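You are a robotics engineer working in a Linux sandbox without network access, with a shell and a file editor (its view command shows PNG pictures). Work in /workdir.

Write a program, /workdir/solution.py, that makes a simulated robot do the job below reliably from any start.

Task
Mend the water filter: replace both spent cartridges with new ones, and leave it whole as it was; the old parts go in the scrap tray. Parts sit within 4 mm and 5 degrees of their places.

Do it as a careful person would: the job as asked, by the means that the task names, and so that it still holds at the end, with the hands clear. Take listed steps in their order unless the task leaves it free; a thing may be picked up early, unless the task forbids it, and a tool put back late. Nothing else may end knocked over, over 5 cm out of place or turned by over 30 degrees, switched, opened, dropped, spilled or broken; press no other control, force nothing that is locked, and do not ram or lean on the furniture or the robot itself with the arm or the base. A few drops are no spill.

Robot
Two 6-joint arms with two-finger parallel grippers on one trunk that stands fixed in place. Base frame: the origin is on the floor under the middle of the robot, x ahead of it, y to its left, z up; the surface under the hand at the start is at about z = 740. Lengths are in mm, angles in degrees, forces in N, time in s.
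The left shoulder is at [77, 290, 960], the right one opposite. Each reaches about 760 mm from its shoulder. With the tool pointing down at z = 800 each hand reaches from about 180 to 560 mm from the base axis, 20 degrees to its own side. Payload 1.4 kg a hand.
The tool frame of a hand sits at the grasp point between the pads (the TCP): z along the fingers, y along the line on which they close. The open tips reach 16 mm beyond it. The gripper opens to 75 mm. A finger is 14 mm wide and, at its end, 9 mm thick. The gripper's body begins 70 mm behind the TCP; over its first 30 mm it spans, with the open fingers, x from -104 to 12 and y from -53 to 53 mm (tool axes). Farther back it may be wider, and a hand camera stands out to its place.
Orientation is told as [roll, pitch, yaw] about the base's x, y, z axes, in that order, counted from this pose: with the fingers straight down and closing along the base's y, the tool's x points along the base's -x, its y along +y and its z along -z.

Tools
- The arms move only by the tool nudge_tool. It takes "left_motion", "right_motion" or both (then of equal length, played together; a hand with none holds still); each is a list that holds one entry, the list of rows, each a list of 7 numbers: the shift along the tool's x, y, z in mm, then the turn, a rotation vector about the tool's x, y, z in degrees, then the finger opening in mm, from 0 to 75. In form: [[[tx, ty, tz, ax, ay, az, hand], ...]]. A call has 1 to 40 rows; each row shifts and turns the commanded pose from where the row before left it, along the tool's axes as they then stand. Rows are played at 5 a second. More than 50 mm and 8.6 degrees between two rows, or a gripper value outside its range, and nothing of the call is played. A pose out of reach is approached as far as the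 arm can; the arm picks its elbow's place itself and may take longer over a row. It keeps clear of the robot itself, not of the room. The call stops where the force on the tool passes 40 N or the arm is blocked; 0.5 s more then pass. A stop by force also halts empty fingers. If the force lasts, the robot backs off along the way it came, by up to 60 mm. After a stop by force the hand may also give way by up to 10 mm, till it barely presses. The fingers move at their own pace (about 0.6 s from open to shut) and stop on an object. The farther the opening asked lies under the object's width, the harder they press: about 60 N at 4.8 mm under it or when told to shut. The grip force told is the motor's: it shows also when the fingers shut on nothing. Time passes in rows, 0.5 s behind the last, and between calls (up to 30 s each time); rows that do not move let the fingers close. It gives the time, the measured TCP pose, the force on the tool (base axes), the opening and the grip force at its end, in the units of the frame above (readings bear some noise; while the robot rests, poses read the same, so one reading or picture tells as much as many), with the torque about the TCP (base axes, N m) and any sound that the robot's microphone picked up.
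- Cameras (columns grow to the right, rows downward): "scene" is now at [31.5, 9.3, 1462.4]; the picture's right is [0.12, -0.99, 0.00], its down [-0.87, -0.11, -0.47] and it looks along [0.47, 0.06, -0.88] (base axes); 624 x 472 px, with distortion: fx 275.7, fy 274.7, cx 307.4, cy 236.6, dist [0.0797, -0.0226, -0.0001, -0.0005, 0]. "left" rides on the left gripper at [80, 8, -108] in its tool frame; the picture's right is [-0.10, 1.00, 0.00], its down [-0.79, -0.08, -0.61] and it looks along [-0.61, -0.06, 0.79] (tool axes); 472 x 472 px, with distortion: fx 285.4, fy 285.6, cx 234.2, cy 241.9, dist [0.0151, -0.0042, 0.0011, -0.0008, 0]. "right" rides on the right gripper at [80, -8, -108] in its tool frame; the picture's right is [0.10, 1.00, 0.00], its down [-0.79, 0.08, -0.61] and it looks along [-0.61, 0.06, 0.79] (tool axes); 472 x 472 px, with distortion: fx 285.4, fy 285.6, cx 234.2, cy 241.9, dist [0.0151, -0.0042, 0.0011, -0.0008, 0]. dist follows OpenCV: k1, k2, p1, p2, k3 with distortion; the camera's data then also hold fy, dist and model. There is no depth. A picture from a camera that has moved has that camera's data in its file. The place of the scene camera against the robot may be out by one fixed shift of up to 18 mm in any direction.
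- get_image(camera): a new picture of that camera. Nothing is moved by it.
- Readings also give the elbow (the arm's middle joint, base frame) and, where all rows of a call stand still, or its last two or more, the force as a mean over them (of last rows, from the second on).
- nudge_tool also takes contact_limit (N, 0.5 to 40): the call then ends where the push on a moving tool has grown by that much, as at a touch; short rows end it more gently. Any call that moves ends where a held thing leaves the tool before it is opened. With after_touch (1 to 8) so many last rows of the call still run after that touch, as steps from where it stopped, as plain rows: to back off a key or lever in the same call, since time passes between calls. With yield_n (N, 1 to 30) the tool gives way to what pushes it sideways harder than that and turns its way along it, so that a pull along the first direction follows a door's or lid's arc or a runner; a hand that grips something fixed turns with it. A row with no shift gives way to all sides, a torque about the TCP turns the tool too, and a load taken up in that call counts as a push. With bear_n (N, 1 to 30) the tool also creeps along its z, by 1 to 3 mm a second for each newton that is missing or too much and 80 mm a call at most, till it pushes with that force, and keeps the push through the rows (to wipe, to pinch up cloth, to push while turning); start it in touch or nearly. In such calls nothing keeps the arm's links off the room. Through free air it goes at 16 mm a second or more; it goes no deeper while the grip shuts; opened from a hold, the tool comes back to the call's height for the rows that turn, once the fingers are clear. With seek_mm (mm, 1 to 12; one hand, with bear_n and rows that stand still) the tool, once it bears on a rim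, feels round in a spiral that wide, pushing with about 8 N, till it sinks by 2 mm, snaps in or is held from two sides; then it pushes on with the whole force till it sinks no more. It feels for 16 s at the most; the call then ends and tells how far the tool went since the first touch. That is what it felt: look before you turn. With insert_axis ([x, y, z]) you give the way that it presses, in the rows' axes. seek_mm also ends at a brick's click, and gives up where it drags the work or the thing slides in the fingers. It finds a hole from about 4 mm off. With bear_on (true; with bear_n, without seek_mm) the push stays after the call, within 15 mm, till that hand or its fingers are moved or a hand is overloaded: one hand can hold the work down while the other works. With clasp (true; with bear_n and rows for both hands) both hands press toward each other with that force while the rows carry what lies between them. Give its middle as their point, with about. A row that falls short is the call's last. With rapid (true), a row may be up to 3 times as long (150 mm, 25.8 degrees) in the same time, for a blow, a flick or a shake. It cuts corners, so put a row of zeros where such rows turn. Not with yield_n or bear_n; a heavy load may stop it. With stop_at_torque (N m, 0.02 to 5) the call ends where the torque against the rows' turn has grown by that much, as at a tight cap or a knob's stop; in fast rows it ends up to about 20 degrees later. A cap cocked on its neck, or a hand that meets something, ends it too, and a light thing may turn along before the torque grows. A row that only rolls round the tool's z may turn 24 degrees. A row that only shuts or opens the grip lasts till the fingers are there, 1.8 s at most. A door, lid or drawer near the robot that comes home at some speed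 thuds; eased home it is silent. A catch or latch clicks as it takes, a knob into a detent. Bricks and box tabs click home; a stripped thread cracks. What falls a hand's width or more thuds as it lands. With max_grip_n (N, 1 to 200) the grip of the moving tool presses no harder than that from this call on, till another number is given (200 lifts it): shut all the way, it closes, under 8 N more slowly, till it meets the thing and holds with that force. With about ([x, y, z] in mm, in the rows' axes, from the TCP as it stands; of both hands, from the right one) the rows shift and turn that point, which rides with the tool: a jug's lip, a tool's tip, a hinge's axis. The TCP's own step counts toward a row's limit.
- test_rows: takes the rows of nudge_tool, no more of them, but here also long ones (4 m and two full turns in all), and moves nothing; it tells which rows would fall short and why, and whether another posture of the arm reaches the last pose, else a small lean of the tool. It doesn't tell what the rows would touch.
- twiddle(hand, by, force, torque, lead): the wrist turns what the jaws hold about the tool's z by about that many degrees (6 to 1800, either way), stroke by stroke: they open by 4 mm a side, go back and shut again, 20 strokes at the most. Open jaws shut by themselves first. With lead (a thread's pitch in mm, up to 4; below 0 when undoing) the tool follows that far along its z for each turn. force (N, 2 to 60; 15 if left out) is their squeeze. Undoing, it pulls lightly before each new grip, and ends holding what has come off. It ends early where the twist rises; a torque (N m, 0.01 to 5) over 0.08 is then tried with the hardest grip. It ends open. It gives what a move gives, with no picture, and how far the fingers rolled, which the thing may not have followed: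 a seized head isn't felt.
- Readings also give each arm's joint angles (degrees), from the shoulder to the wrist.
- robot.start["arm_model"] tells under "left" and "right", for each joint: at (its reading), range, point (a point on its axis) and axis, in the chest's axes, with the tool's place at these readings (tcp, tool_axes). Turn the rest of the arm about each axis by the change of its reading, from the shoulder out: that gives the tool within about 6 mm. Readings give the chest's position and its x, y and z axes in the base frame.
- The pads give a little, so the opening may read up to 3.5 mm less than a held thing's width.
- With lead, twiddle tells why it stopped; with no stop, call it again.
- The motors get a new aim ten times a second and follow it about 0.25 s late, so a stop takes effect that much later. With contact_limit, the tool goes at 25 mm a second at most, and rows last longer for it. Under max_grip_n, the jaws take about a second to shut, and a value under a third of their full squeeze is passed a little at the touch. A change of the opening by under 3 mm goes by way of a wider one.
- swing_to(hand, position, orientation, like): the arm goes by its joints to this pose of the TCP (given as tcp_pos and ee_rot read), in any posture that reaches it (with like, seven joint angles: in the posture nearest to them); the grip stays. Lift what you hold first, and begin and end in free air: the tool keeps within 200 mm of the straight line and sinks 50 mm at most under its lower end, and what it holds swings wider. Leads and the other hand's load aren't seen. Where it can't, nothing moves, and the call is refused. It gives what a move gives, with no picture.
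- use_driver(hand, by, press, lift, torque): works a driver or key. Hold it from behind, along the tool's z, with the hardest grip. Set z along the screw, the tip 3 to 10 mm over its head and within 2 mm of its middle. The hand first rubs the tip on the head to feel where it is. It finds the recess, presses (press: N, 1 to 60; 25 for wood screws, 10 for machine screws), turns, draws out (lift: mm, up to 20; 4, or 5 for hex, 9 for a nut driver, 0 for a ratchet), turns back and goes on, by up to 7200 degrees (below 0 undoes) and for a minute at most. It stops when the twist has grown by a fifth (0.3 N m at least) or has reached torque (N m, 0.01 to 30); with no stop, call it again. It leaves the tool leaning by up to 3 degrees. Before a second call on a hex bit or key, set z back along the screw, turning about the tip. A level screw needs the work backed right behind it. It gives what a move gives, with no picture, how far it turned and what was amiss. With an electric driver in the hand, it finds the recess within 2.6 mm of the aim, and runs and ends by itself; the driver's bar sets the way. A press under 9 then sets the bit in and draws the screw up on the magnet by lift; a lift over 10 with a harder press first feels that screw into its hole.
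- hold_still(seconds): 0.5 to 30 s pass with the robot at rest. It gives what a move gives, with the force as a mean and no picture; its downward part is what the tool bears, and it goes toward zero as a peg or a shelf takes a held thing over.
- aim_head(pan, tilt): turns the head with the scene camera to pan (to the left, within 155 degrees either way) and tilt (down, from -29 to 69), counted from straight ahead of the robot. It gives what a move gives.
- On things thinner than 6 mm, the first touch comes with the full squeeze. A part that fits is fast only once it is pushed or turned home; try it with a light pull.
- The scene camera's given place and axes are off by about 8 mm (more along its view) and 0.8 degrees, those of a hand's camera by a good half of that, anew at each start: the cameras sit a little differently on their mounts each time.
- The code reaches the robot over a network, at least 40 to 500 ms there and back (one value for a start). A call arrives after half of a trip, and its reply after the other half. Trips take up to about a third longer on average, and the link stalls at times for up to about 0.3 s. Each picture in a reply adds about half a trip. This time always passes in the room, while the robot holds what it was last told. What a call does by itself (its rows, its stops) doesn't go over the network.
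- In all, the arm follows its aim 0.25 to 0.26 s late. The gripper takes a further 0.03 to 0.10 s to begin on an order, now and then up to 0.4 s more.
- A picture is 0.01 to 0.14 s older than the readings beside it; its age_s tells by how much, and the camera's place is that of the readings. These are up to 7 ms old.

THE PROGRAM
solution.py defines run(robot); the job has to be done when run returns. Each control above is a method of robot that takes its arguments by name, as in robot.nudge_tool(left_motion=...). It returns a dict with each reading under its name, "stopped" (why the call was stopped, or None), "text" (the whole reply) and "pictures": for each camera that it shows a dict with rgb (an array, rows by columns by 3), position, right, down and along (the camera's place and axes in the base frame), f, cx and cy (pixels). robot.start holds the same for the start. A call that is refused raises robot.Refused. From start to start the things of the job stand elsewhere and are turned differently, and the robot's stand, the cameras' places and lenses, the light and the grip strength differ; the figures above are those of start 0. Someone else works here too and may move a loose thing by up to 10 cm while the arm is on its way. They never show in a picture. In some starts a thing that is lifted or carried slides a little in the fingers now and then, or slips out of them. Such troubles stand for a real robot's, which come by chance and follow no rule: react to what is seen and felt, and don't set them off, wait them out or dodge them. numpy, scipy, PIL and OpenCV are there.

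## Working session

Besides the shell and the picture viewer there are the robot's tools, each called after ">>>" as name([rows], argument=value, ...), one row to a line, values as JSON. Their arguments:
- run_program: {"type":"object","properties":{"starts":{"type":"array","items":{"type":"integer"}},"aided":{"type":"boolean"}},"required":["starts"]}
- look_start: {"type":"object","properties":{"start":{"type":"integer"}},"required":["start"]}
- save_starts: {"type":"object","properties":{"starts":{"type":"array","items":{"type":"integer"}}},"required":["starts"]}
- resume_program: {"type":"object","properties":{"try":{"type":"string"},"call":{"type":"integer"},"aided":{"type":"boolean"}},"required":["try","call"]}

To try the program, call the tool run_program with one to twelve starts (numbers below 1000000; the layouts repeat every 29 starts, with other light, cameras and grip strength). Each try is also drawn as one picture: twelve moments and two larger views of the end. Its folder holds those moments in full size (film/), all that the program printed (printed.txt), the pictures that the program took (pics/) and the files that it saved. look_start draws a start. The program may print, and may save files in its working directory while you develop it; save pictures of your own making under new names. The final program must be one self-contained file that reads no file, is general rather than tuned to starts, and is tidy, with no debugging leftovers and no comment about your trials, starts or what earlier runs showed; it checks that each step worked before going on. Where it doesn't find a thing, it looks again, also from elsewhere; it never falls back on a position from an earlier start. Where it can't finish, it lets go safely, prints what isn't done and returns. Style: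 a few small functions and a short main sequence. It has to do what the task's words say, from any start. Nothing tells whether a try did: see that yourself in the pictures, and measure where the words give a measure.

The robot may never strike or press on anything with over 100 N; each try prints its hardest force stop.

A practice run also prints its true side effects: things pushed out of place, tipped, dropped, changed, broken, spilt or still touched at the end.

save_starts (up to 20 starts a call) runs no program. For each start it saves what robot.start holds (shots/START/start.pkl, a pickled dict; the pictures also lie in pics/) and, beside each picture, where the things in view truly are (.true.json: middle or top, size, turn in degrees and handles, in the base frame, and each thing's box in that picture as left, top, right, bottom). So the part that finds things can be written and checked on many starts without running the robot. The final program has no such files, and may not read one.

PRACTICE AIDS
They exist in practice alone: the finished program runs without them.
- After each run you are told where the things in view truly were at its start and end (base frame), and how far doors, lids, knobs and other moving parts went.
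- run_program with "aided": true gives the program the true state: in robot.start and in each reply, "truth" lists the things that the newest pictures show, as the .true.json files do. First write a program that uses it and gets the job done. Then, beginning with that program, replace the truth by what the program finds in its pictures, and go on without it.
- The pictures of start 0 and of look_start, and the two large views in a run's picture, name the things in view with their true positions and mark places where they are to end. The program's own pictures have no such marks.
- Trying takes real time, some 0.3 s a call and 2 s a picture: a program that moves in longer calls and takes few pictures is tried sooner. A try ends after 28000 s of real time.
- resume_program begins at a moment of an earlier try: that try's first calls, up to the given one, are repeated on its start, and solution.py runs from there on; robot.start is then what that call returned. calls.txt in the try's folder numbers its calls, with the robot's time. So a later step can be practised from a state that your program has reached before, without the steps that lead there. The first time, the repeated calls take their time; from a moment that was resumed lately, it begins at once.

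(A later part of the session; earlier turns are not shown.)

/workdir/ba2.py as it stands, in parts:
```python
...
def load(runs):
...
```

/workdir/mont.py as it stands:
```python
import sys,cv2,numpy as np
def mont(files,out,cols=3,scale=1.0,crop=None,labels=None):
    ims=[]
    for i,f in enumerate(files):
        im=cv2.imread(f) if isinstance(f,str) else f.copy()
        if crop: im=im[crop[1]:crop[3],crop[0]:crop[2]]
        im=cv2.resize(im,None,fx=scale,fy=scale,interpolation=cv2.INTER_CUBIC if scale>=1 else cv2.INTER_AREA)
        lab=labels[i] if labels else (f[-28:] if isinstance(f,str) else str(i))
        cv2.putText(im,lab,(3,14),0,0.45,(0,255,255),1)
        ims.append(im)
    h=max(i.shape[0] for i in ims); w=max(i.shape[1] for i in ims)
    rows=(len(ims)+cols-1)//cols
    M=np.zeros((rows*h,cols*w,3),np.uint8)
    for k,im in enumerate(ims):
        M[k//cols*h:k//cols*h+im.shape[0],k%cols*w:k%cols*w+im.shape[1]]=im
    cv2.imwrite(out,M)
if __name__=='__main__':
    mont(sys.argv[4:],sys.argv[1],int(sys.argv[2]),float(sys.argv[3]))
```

```bash
cd /workdir && cat show_truth.py | head -30; python show_truth.py | head -120; ls shots/0 shots/0/pics; cat shots/0/pics/000_scene.true.json | head -c 1500
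```

```text
import json,sys
for i in range(29):
    th={}
    for c in ['scene','left','right']:
        for t in json.load(open(f'shots/{i}/pics/000_{c}.true.json'))['things']:
            th[(t['name'],tuple(t.get('centre',t.get('top'))))]=t
    print('---',i)
    for k,t in sorted(th.items()):
        print('  ',t['name'],k[1],t['size'],t['yaw'],t.get('tilt'),t.get('foot_top_z'), {a:b for a,b in t.items() if a not in('name','centre','top','size','yaw','tilt','foot_top_z','box')} or '')
--- 0
   cartridge holder (438.0, 179.0, 751.0) [150.0, 70.0, 22.0] -87.0 0 [740.0, 762.0] 
   filter hood (393.0, -18.0, 839.0) [135.0, 60.0, 139.0] -104.0 0 [770.0, 909.0] 
   filter leaflet (602.0, -39.0, 873.0) [420.0, 193.0, 265.0] -94.0 0 [740.0, 1005.0] 
   filter scrap (385.0, -240.0, 744.0) [134.0, 164.0] -90.0 None None 
   fresh cartridge (320.0, 189.0, 794.0) [44.0, 44.0, 109.0] -78.0 0 [740.0, 849.0] 
   fresh cartridge (357.0, 278.0, 762.0) [44.0, 44.0, 109.0] 52.0 90 [737.0, 787.0] 
   scrap tray (385.0, -240.0, 755.0) [140.0, 170.0, 30.0] -90.0 0 [740.0, 770.0] 
   spent cartridge (384.0, -54.0, 825.0) [44.0, 44.0, 109.0] -104.0 0 [770.0, 879.0] 
   spent cartridge (401.0, 18.0, 825.0) [44.0, 44.0, 109.0] -104.0 0 [770.0, 879.0] 
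   water filter (383.0, -38.0, 828.0) [207.0, 99.0, 176.0] -104.0 0 [740.0, 916.0] 
--- 1
   cartridge holder (525.0, 250.0, 751.0) [150.0, 70.0, 22.0] -114.0 0 [740.0, 762.0] 
   filter hood (497.0, 45.0, 839.0) [135.0, 60.0, 139.0] -103.0 0 [770.0, 909.0] 
   filter scrap (485.0, -190.0, 744.0) [134.0, 164.0] -90.0 None None 
   fresh cartridge (422.0, 289.0, 794.0) [44.0, 44.0, 109.0] 37.0 0 [740.0, 849.0] 
   fresh cartridge (565.0, 150.0, 762.0) [44.0, 44.0, 109.0] 48.0 90 [736.0, 788.0] 
   scrap tray (485.0, -190.0, 755.0) [140.0, 170.0, 30.0] -90.0 0 [740.0, 770.0] 
   spent cartridge (489.0, 9.0, 825.0) [44.0, 44.0, 109.0] -103.0 0 [770.0, 879.0] 
   spent cartridge (505.0, 81.0, 825.0) [44.0, 44.0, 109.0] -103.0 0 [770.0, 879.0] 
   water filter (487.0, 25.0, 828.0) [207.0, 99.0, 176.0] -103.0 0 [740.0, 916.0] 
--- 2
   cartridge holder (401.0, 203.0, 751.0) [150.0, 70.0, 22.0] -88.0 0 [740.0, 762.0] 
   filter hood (379.0, 2.0, 839.0) [135.0, 60.0, 139.0] -82.0 0 [770.0, 909.0] 
   filter leaflet (613.0, -16.0, 873.0) [420.0, 193.0, 265.0] -91.0 0 [740.0, 1005.0] 
   filter scrap (385.0, -240.0, 744.0) [134.0, 164.0] -90.0 None None 
   fresh cartridge (487.0, 276.0, 762.0) [44.0, 44.0, 109.0] 120.0 90 [737.0, 787.0] 
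   fresh cartridge (527.0, 249.0, 794.0) [44.0, 44.0, 109.0] 38.0 0 [740.0, 849.0] 
   scrap tray (385.0, -240.0, 755.0) [140.0, 170.0, 30.0] -90.0 0 [740.0, 770.0] 
   spent cartridge (374.0, 39.0, 825.0) [44.0, 44.0, 109.0] -82.0 0 [770.0, 879.0] 
   spent cartridge (383.0, -34.0, 825.0) [44.0, 44.0, 109.0] -82.0 0 [770.0, 879.0] 
   water filter (377.0, -20.0, 828.0) [207.0, 99.0, 176.0] -82.0 0 [740.0, 916.0] 
--- 3
   filter hood (439.0, -43.0, 839.0) [135.0, 60.0, 139.0] -84.0 0 [770.0, 909.0] 
   filter scrap (485.0, -290.0, 744.0) [134.0, 164.0] -90.0 None None 
   fresh cartridge (447.0, 122.0, 794.0) [44.0, 44.0, 109.0] 78.0 0 [740.0, 849.0] 
   fresh cartridge (653.0, 171.0, 762.0) [44.0, 44.0, 109.0] -98.0 90 [732.0, 791.0] 
   scrap tray (485.0, -290.0, 755.0) [140.0, 170.0, 30.0] -90.0 0 [740.0, 770.0] 
   spent cartridge (435.0, -7.0, 825.0) [44.0, 44.0, 109.0] -84.0 0 [770.0, 879.0] 
   spent cartridge (443.0, -80.0, 825.0) [44.0, 44.0, 109.0] -84.0 0 [770.0, 879.0] 
   water filter (437.0, -65.0, 828.0) [207.0, 99.0, 176.0] -84.0 0 [740.0, 916.0] 
--- 4
   cartridge holder (520.0, 250.0, 751.0) [150.0, 70.0, 22.0] -90.0 0 [740.0, 762.0] 
   filter hood (521.0, 58.0, 839.0) [135.0, 60.0, 139.0] -92.0 0 [770.0, 909.0] 
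   filter leaflet (710.0, 47.0, 873.0) [420.0, 193.0, 265.0] -90.0 0 [740.0, 1005.0] 
   filter scrap (485.0, -190.0, 744.0) [134.0, 164.0] -90.0 None None 
   fresh cartridge (399.0, 192.0, 794.0) [44.0, 44.0, 109.0] -66.0 0 [740.0, 849.0] 
   fresh cartridge (412.0, 267.0, 794.0) [44.0, 44.0, 109.0] -81.0 0 [740.0, 849.0] 
   scrap tray (485.0, -190.0, 755.0) [140.0, 170.0, 30.0] -90.0 0 [740.0, 770.0] 
   spent cartridge (520.0, 21.0, 825.0) [44.0, 44.0, 109.0] -92.0 0 [770.0, 879.0] 
   spent cartridge (522.0, 95.0, 825.0) [44.0, 44.0, 109.0] -92.0 0 [770.0, 879.0] 
   water filter (515.0, 37.0, 828.0) [207.0, 99.0, 176.0] -92.0 0 [740.0, 916.0] 
--- 5
   cartridge holder (405.0, 79.0, 751.0) [150.0, 70.0, 22.0] -57.0 0 [740.0, 762.0] 
   filter hood (337.0, -119.0, 839.0) [135.0, 60.0, 139.0] -91.0 0 [770.0, 909.0] 
   filter leaflet (604.0, -172.0, 873.0) [420.0, 193.0, 265.0] -88.0 0 [740.0, 1005.0] 
   filter scrap (385.0, -340.0, 744.0) [134.0, 164.0] -90.0 None None 
   fresh cartridge (426.0, 100.0, 802.0) [44.0, 44.0, 109.0] -123.0 0 [748.0, 857.0] 
   fresh cartridge (448.0, 190.0, 794.0) [44.0, 44.0, 109.0] 131.0 0 [740.0, 849.0] 
   scrap tray (385.0, -340.0, 755.0) [140.0, 170.0, 30.0] -90.0 0 [740.0, 770.0] 
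   spent cartridge (336.0, -156.0, 825.0) [44.0, 44.0, 109.0] -91.0 0 [770.0, 879.0] 
   spent cartridge (338.0, -82.0, 825.0) [44.0, 44.0, 109.0] -91.0 0 [770.0, 879.0] 
   water filter (332.0, -141.0, 828.0) [207.0, 99.0, 176.0] -91.0 0 [740.0, 916.0] 
--- 6
   cartridge holder (470.0, 200.0, 751.0) [150.0, 70.0, 22.0] -90.0 0 [740.0, 762.0] 
   filter hood (470.0, -20.0, 839.0) [135.0, 60.0, 139.0] -83.0 0 [770.0, 909.0] 
   filter leaflet (669.0, -89.0, 873.0) [420.0, 193.0, 265.0] -89.0 0 [740.0, 1005.0] 
   filter scrap (435.0, -240.0, 744.0) [134.0, 164.0] -90.0 None None 
   fresh cartridge (360.0, -31.0, 794.0) [44.0, 44.0, 109.0] 28.0 0 [740.0, 849.0] 
   fresh cartridge (389.0, 183.0, 794.0) [44.0, 44.0, 109.0] -72.0 0 [740.0, 849.0] 
   scrap tray (435.0, -240.0, 755.0) [140.0, 170.0, 30.0] -90.0 0 [740.0, 770.0] 
   spent cartridge (466.0, 16.0, 825.0) [44.0, 44.0, 109.0] -83.0 0 [770.0, 879.0] 
   spent cartridge (474.0, -57.0, 825.0) [44.0, 44.0, 109.0] -83.0 0 [770.0, 879.0] 
   water filter (468.0, -42.0, 828.0) [207.0, 99.0, 176.0] -83.0 0 [740.0, 916.0] 
--- 7
   cartridge holder (470.0, 250.0, 751.0) [150.0, 70.0, 22.0] -90.0 0 [740.0, 762.0] 
   filter hood (415.0, 31.0, 839.0) [135.0, 60.0, 139.0] -98.0 0 [770.0, 909.0] 
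   filter leaflet (663.0, 32.0, 873.0) [420.0, 193.0, 265.0] -90.0 0 [740.0, 1005.0] 
   filter scrap (435.0, -190.0, 744.0) [134.0, 164.0] -90.0 None None 
   fresh cartridge (384.0, 236.0, 794.0) [44.0, 44.0, 109.0] 73.0 0 [740.0, 849.0] 
   fresh cartridge (518.0, 58.0, 794.0) [44.0, 44.0, 109.0] 3.0 0 [740.0, 849.0] 
   scrap tray (435.0, -190.0, 755.0) [140.0, 170.0, 30.0] -90.0 0 [740.0, 770.0] 
   spent cartridge (410.0, -6.0, 825.0) [44.0, 44.0, 109.0] -98.0 0 [770.0, 879.0] 
   spent cartridge (421.0, 67.0, 825.0) [44.0, 44.0, 109.0] -98.0 0 [770.0, 879.0] 
   water filter (408.0, 10.0, 828.0) [207.0, 99.0, 176.0] -98.0 0 [740.0, 916.0] 
--- 8
   cartridge holder (520.0, 300.0, 751.0) [150.0, 70.0, 22.0] -90.0 0 [740.0, 762.0] 
   filter hood (450.0, 106.0, 839.0) [135.0, 60.0, 139.0] -97.0 0 [770.0, 909.0] 
   filter leaflet (697.0, 47.0, 873.0) [420.0, 193.0, 265.0] -88.0 0 [740.0, 1005.0] 
   filter scrap (485.0, -140.0, 744.0) [134.0, 164.0] -90.0 None None 
   fresh cartridge (431.0, 300.0, 794.0) [44.0, 44.0, 109.0] -91.0 0 [740.0, 849.0] 
   fresh cartridge (543.0, -17.0, 794.0) [44.0, 44.0, 109.0] 180.0 0 [740.0, 849.0] 
   scrap tray (485.0, -140.0, 755.0) [140.0, 170.0, 30.0] -90.0 0 [740.0, 770.0] 
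   spent cartridge (445.0, 70.0, 825.0) [44.0, 44.0, 109.0] -97.0 0 [770.0, 879.0] 
   spent cartridge (454.0, 143.0, 825.0) [44.0, 44.0, 109.0] -97.0 0 [770.0, 879.0] 
   water filter (443.0, 86.0, 828.0) [207.0, 99.0, 176.0] -97.0 0 [740.0, 916.0] 
--- 9
   cartridge holder (470.0, 200.0, 751.0) [150.0, 70.0, 22.0] -90.0 0 [740.0, 762.0] 
   filter hood (450.0, -14.0, 839.0) [135.0, 60.0, 139.0] -87.0 0 [770.0, 909.0] 
   filter leaflet (649.0, 31.0, 873.0) [420.0, 193.0, 265.0] -88.0 0 [740.0, 1005.0] 
   filter scrap (435.0, -240.0, 744.0) [134.0, 164.0] -90.0 None None 
   fresh cartridge (382.0, 172.0, 794.0) [44.0, 44.0, 109.0] 141.0 0 [740.0, 849.0] 
   fresh cartridge (385.0, 252.0, 794.0) [44.0, 44.0, 109.0] 60.0 0 [740.0, 849.0] 
   scrap tray (435.0, -240.0, 755.0) [140.0, 170.0, 30.0] -90.0 0 [740.0, 770.0] 
   spent cartridge (448.0, 23.0, 825.0) [44.0, 44.0, 109.0] -87.0 0 [770.0, 879.0] 
   spent cartridge (452.0, -51.0, 825.0) [44.0, 44.0, 109.0] -87.0 0 [770.0, 879.0] 
   water filter (447.0, -35.0, 828.0) [207.0, 99.0, 176.0] -87.0 0 [740.0, 916.0] 
--- 10
   cartridge holder (420.0, 200.0, 751.0) [150.0, 70.0, 22.0] -90.0 0 [740.0, 762.0] 
   filter hood (388.0, 4.0, 839.0) [135.0, 60.0, 139.0] -67.0 0 [770.0, 909.0] 
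   filter leaflet (601.0, -17.0, 873.0) [420.0, 193.0, 265.0] -90.0 0 [740.0, 1005.0] 
   filter scrap (385.0, -240.0, 744.0) [134.0, 164.0] -90.0 None None 
   fresh cartridge (302.0, 154.0, 794.0) [44.0, 44.0, 109.0] 13.0 0 [740.0, 849.0] 
   fresh cartridge (319.0, 254.0, 794.0) [44.0, 44.0, 109.0] 171.0 0 [740.0, 849.0] 
   scrap tray (385.0, -240.0, 755.0) [140.0, 170.0, 30.0] -90.0 0 [740.0, 770.0] 
   spent cartridge (373.0, 38.0, 825.0) [44.0, 44.0, 109.0] -67.0 0 [770.0, 879.0] 
   spent cartridge (402.0, -30.0, 825.0) [44.0, 44.0, 109.0] -67.0 0 [770.0, 879.0] 
   water filter (392.0, -17.0, 828.0) [207.0, 99.0, 176.0] -67.0 0 [740.0, 916.0] 
--- 11
   filter hood (483.0, -55.0, 839.0) [135.0, 60.0, 139.0] -87.0 0 [770.0, 909.0] 
shots/0:
pics
start.pkl

shots/0/pics:
000_left.json
000_left.png
000_left.true.json
000_right.json
000_right.png
000_right.true.json
000_scene.json
000_scene.png
000_scene.true.json
{"time_s": 0.0, "things": [{"name": "water filter", "centre": [383.0, -38.0, 828.0], "size": [207.0, 99.0, 176.0], "yaw": -104.0, "tilt": 0, "foot_top_z": [740.0, 916.0], "box": [304, 220, 387, 271]}, {"name": "filter hood", "centre": [393.0, -18.0, 839.0], "size": [135.0, 60.0, 139.0], "yaw": -104.0, "tilt": 0, "foot_top_z": [770.0, 909.0], "box": [311, 200, 369, 255]}, {"name": "fresh cartridge", "centre": [320.0, 189.0, 794.0], "size": [44.0, 44.0, 109.0], "yaw": -78.0, "tilt": 0, "foot_top_z": [740.0, 849.0], "box": [245, 234, 268, 263]}, {"name": "fresh cartridge", "centre": [357.0, 278.0, 762.0], "size": [44.0, 44.0, 109.0], "yaw": 52.0, "tilt": 90, "foot_top_z": [737.0, 787.0], "box": [210, 230, 240, 258]}, {"name": "spent cartridge", "centre": [401.0, 18.0, 825.0], "size": [44.0, 44.0, 109.0], "yaw": -104.0, "tilt": 0, "foot_top_z": [770.0, 879.0],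 "box": [317, 207, 335, 239]}, {"name": "spent cartridge", "centre": [384.0, -54.0, 825.0], "size": [44.0, 44.0, 109.0], "yaw": -104.0, "tilt": 0, "foot_top_z": [770.0, 879.0], "box": [342, 216, 364, 248]}, {"name": "filter scrap", "top": [385.0, -240.0, 744.0], "size": [134.0, 164.0], "yaw": -90.0}, {"name": "cartridge holder", "centre": [438.0, 179.0, 751.0], "size": [150.0, 70.0, 22.0], "yaw": -87.0, "tilt": 0, "foot_top_z": [740.0, 762.0], "box": [246, 211, 297, 235]}, {"name": "scrap tray", "centre": [385.0, -240.0, 755.0], "size": [140.0, 170.0, 30.0], "yaw": -90.0, "tilt": 0, "foot_top_z": [740.0, 770.0], "box": [389,
```

```bash
cd /workdir && python mont.py v/a.png 3 1.0 $(for s in 0 4 5 17 22 9; do echo shots/$s/pics/000_scene.png; done)
```

```text
(no output)
```

View /workdir/v/a.png

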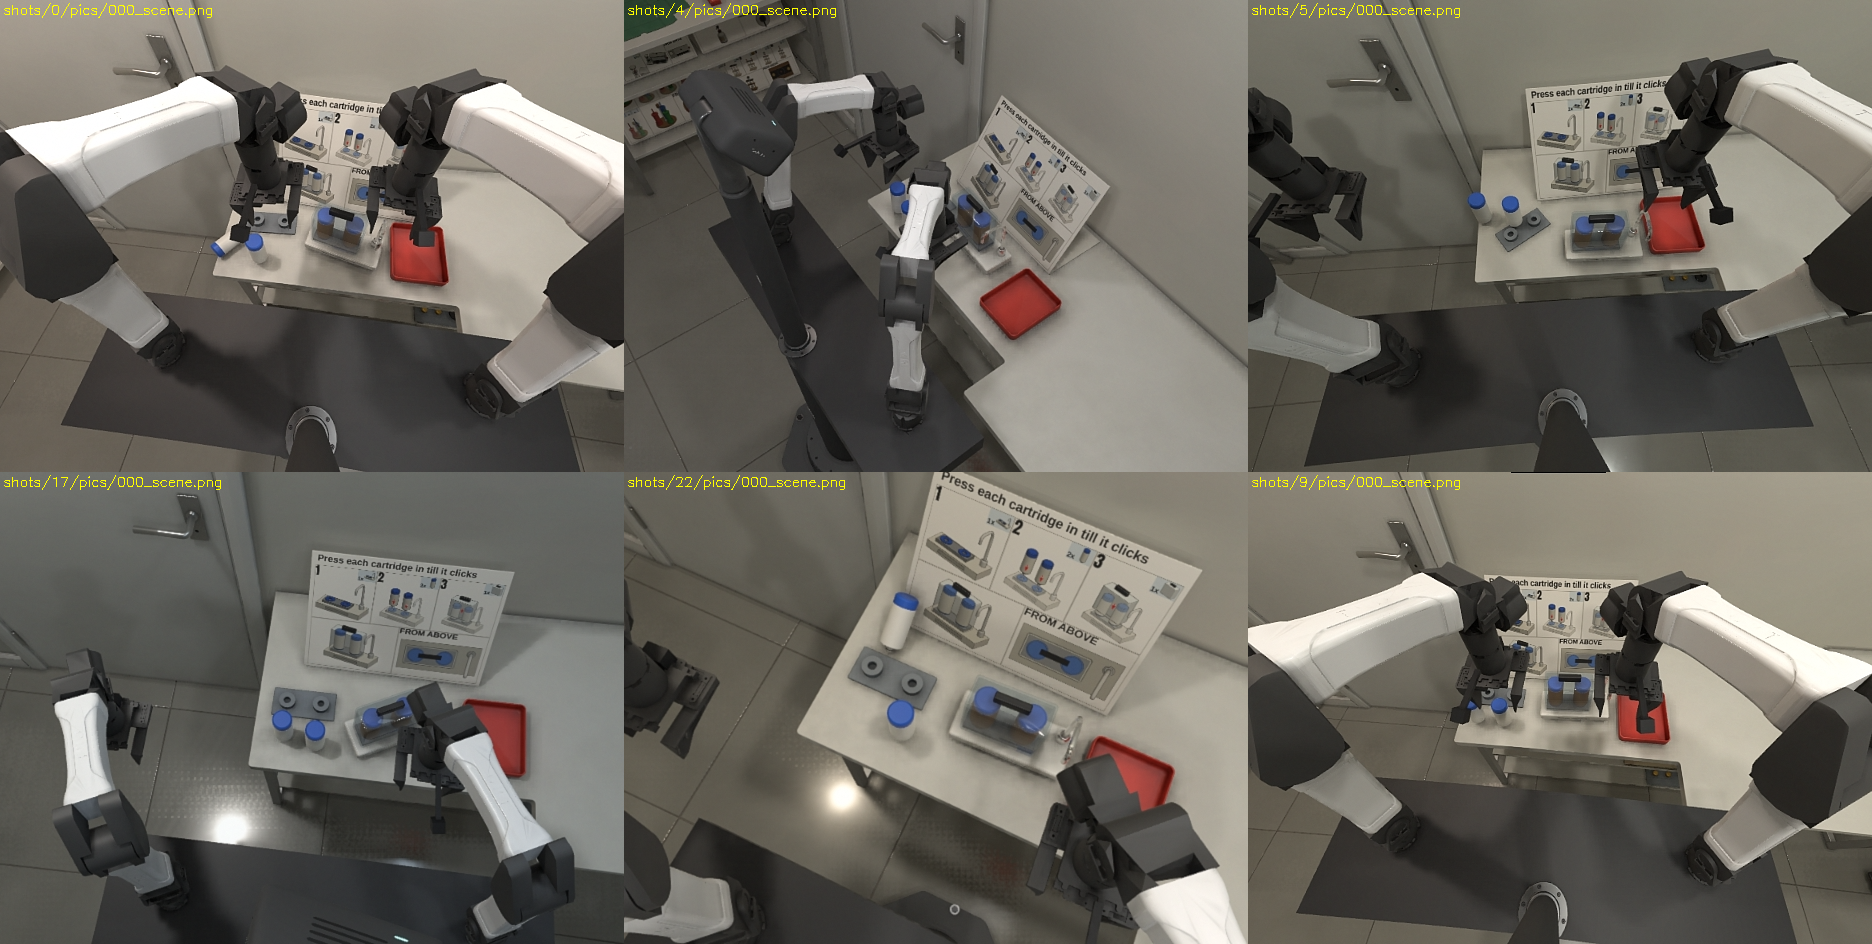

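```bash
cd /workdir && cat > lay.py <<'E'
import json,numpy as np
def things(i):
    th={}
    for c in ['scene','left','right']:
        for t in json.load(open(f'/workdir/shots/{i}/pics/000_{c}.true.json'))['things']:
            th[(t['name'],tuple(t.get('centre',t.get('top'))))]=t
    return list(th.values())
if __name__=='__main__':
  for i in range(29):
    T=things(i);g=lambda n:[t for t in T if t['name']==n]
    f=lambda t:'(%d,%d,%d y%d t%s)'%(*t['centre'],t['yaw'],t.get('tilt'))
    print(i,'hood',*map(f,g('filter hood')),'tray',*[t['centre'][:2] for t in g('scrap tray')],'leaf',*[(t['centre'][:2],t['yaw']) for t in g('filter leaflet')],'fresh',*map(f,g('fresh cartridge')),'hold',*[(t['centre'][:2],t['yaw']) for t in g('cartridge holder')],set(t['name'] for t in T)-{'filter hood','scrap tray','filter leaflet','fresh cartridge','cartridge holder','spent cartridge','water filter','filter scrap'} or '')
E
python lay.py | sed 's/\.0//g'
```

```text
0 hood (393,-18,839 y-104 t0) tray [385, -240] leaf ([602, -39], -94) fresh (320,189,794 y-78 t0) (357,278,762 y52 t90) hold ([438, 179], -87) 
1 hood (497,45,839 y-103 t0) tray [485, -190] leaf fresh (422,289,794 y37 t0) (565,150,762 y48 t90) hold ([525, 250], -114) 
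2 hood (379,2,839 y-82 t0) tray [385, -240] leaf ([613, -16], -91) fresh (527,249,794 y38 t0) (487,276,762 y120 t90) hold ([401, 203], -88) 
3 hood (439,-43,839 y-84 t0) tray [485, -290] leaf fresh (447,122,794 y78 t0) (653,171,762 y-98 t90) hold 
4 hood (521,58,839 y-92 t0) tray [485, -190] leaf ([710, 47], -90) fresh (412,267,794 y-81 t0) (399,192,794 y-66 t0) hold ([520, 250], -90) 
5 hood (337,-119,839 y-91 t0) tray [385, -340] leaf ([604, -172], -88) fresh (448,190,794 y131 t0) (426,100,802 y-123 t0) hold ([405, 79], -57) 
6 hood (470,-20,839 y-83 t0) tray [435, -240] leaf ([669, -89], -89) fresh (360,-31,794 y28 t0) (389,183,794 y-72 t0) hold ([470, 200], -90) 
7 hood (415,31,839 y-98 t0) tray [435, -190] leaf ([663, 32], -90) fresh (384,236,794 y73 t0) (518,58,794 y3 t0) hold ([470, 250], -90) 
8 hood (450,106,839 y-97 t0) tray [485, -140] leaf ([697, 47], -88) fresh (431,300,794 y-91 t0) (543,-17,794 y180 t0) hold ([520, 300], -90) 
9 hood (450,-14,839 y-87 t0) tray [435, -240] leaf ([649, 31], -88) fresh (385,252,794 y60 t0) (382,172,794 y141 t0) hold ([470, 200], -90) 
10 hood (388,4,839 y-67 t0) tray [385, -240] leaf ([601, -17], -90) fresh (319,254,794 y171 t0) (302,154,794 y13 t0) hold ([420, 200], -90) 
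11 hood (483,-55,839 y-87 t0) tray [435, -290] leaf ([655, -170], -89) fresh (399,75,794 y133 t0) (368,200,794 y77 t0) hold 
12 hood (463,41,839 y-90 t0) tray [485, -190] leaf fresh (428,205,794 y35 t0) (566,-13,794 y-37 t0) hold ([520, 250], -90) 
13 hood (436,-28,839 y-86 t0) tray [435, -290] leaf ([668, -86], -90) fresh (385,206,794 y-62 t0) (393,109,794 y9 t0) hold ([470, 150], -90) 
14 hood (338,-120,839 y-76 t0) tray [385, -340] leaf ([614, -115], -90) fresh (459,-46,794 y-22 t0) (321,95,794 y127 t0) hold ([420, 100], -90) 
15 hood (388,-103,839 y-87 t0) tray [435, -340] leaf ([666, -100], -90) fresh (512,-58,794 y-3 t0) (366,54,794 y32 t0) hold ([470, 100], -90) 
16 hood (418,16,839 y-89 t0) tray [435, -240] leaf ([651, -75], -93) fresh (584,217,794 y177 t0) (364,166,794 y162 t0) hold ([470, 200], -90) 
17 hood (476,-90,839 y-63 t0) tray [485, -340] leaf ([714, -98], -91) fresh (427,63,794 y111 t0) (442,138,794 y174 t0) hold ([520, 100], -90) 
18 hood (385,-27,839 y-91 t0) tray [335, -240] leaf ([567, -64], -90) fresh (399,174,762 y-123 t90) (280,-12,794 y9 t0) hold ([308, 179], -98) 
19 hood (448,10,839 y-111 t0) tray [435, -240] leaf ([664, -15], -90) fresh (405,241,794 y-30 t0) (365,164,794 y-57 t0) hold ([470, 200], -90) 
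20 hood (356,-38,839 y-96 t0) tray [335, -290] leaf ([551, -56], -84) fresh (409,163,762 y131 t90) (232,15,794 y-4 t0) hold ([334, 153], -92) 
21 hood (433,8,839 y-58 t0) tray [435, -240] leaf ([669, -29], -90) fresh (596,237,762 y-86 t90) (406,192,794 y40 t0) hold ([495, 204], -87) 
22 hood (509,84,839 y-88 t0) tray [485, -140] leaf fresh (605,329,782 y56 t49) (437,240,794 y48 t0) hold ([520, 300], -90) 
23 hood (440,86,839 y-91 t0) tray [485, -140] leaf fresh (551,65,794 y-19 t0) (603,234,783 y-70 t44) hold ([520, 300], -90) 
24 hood (397,-2,839 y-81 t0) tray [435, -240] leaf ([663, -34], -88) fresh (512,190,794 y24 t0) (400,155,794 y110 t0) hold ([470, 200], -90) 
25 hood (353,28,839 y-92 t0) tray [385, -190] leaf ([613, 72], -93) fresh (314,287,794 y-128 t0) (451,-54,794 y-50 t0) hold ([420, 250], -90) 
26 hood (400,89,839 y-77 t0) tray [385, -140] leaf ([606, 96], -90) fresh (364,349,794 y-55 t0) (587,353,794 y111 t0) hold ([420, 300], -90) 
27 hood (346,32,839 y-85 t0) tray [335, -190] leaf ([564, 66], -90) fresh (421,323,794 y-72 t0) (277,188,794 y138 t0) hold ([370, 250], -90) 
28 hood (407,-49,839 y-82 t0) tray [435, -290] leaf ([653, -69], -93) fresh (363,177,794 y28 t0) (562,193,794 y165 t0) hold ([470, 150], -90) 
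```

```bash
cd /workdir && python mont.py v/a.png 4 1.0 $(ls runs/014_start0/pics/*.png | tail -9) $(ls runs/014_start22/pics/*.png | tail -9| head -3); ls runs/014_start0/pics/*.png
```

```text
runs/014_start0/pics/000_left.png
runs/014_start0/pics/000_right.png
runs/014_start0/pics/000_scene.png
runs/014_start0/pics/004_left.png
runs/014_start0/pics/006_left.png
runs/014_start0/pics/008_left.png
runs/014_start0/pics/011_left.png
runs/014_start0/pics/015_right.png
runs/014_start0/pics/017_right.png
runs/014_start0/pics/019_right.png
runs/014_start0/pics/022_right.png
runs/014_start0/pics/024_right.png
```

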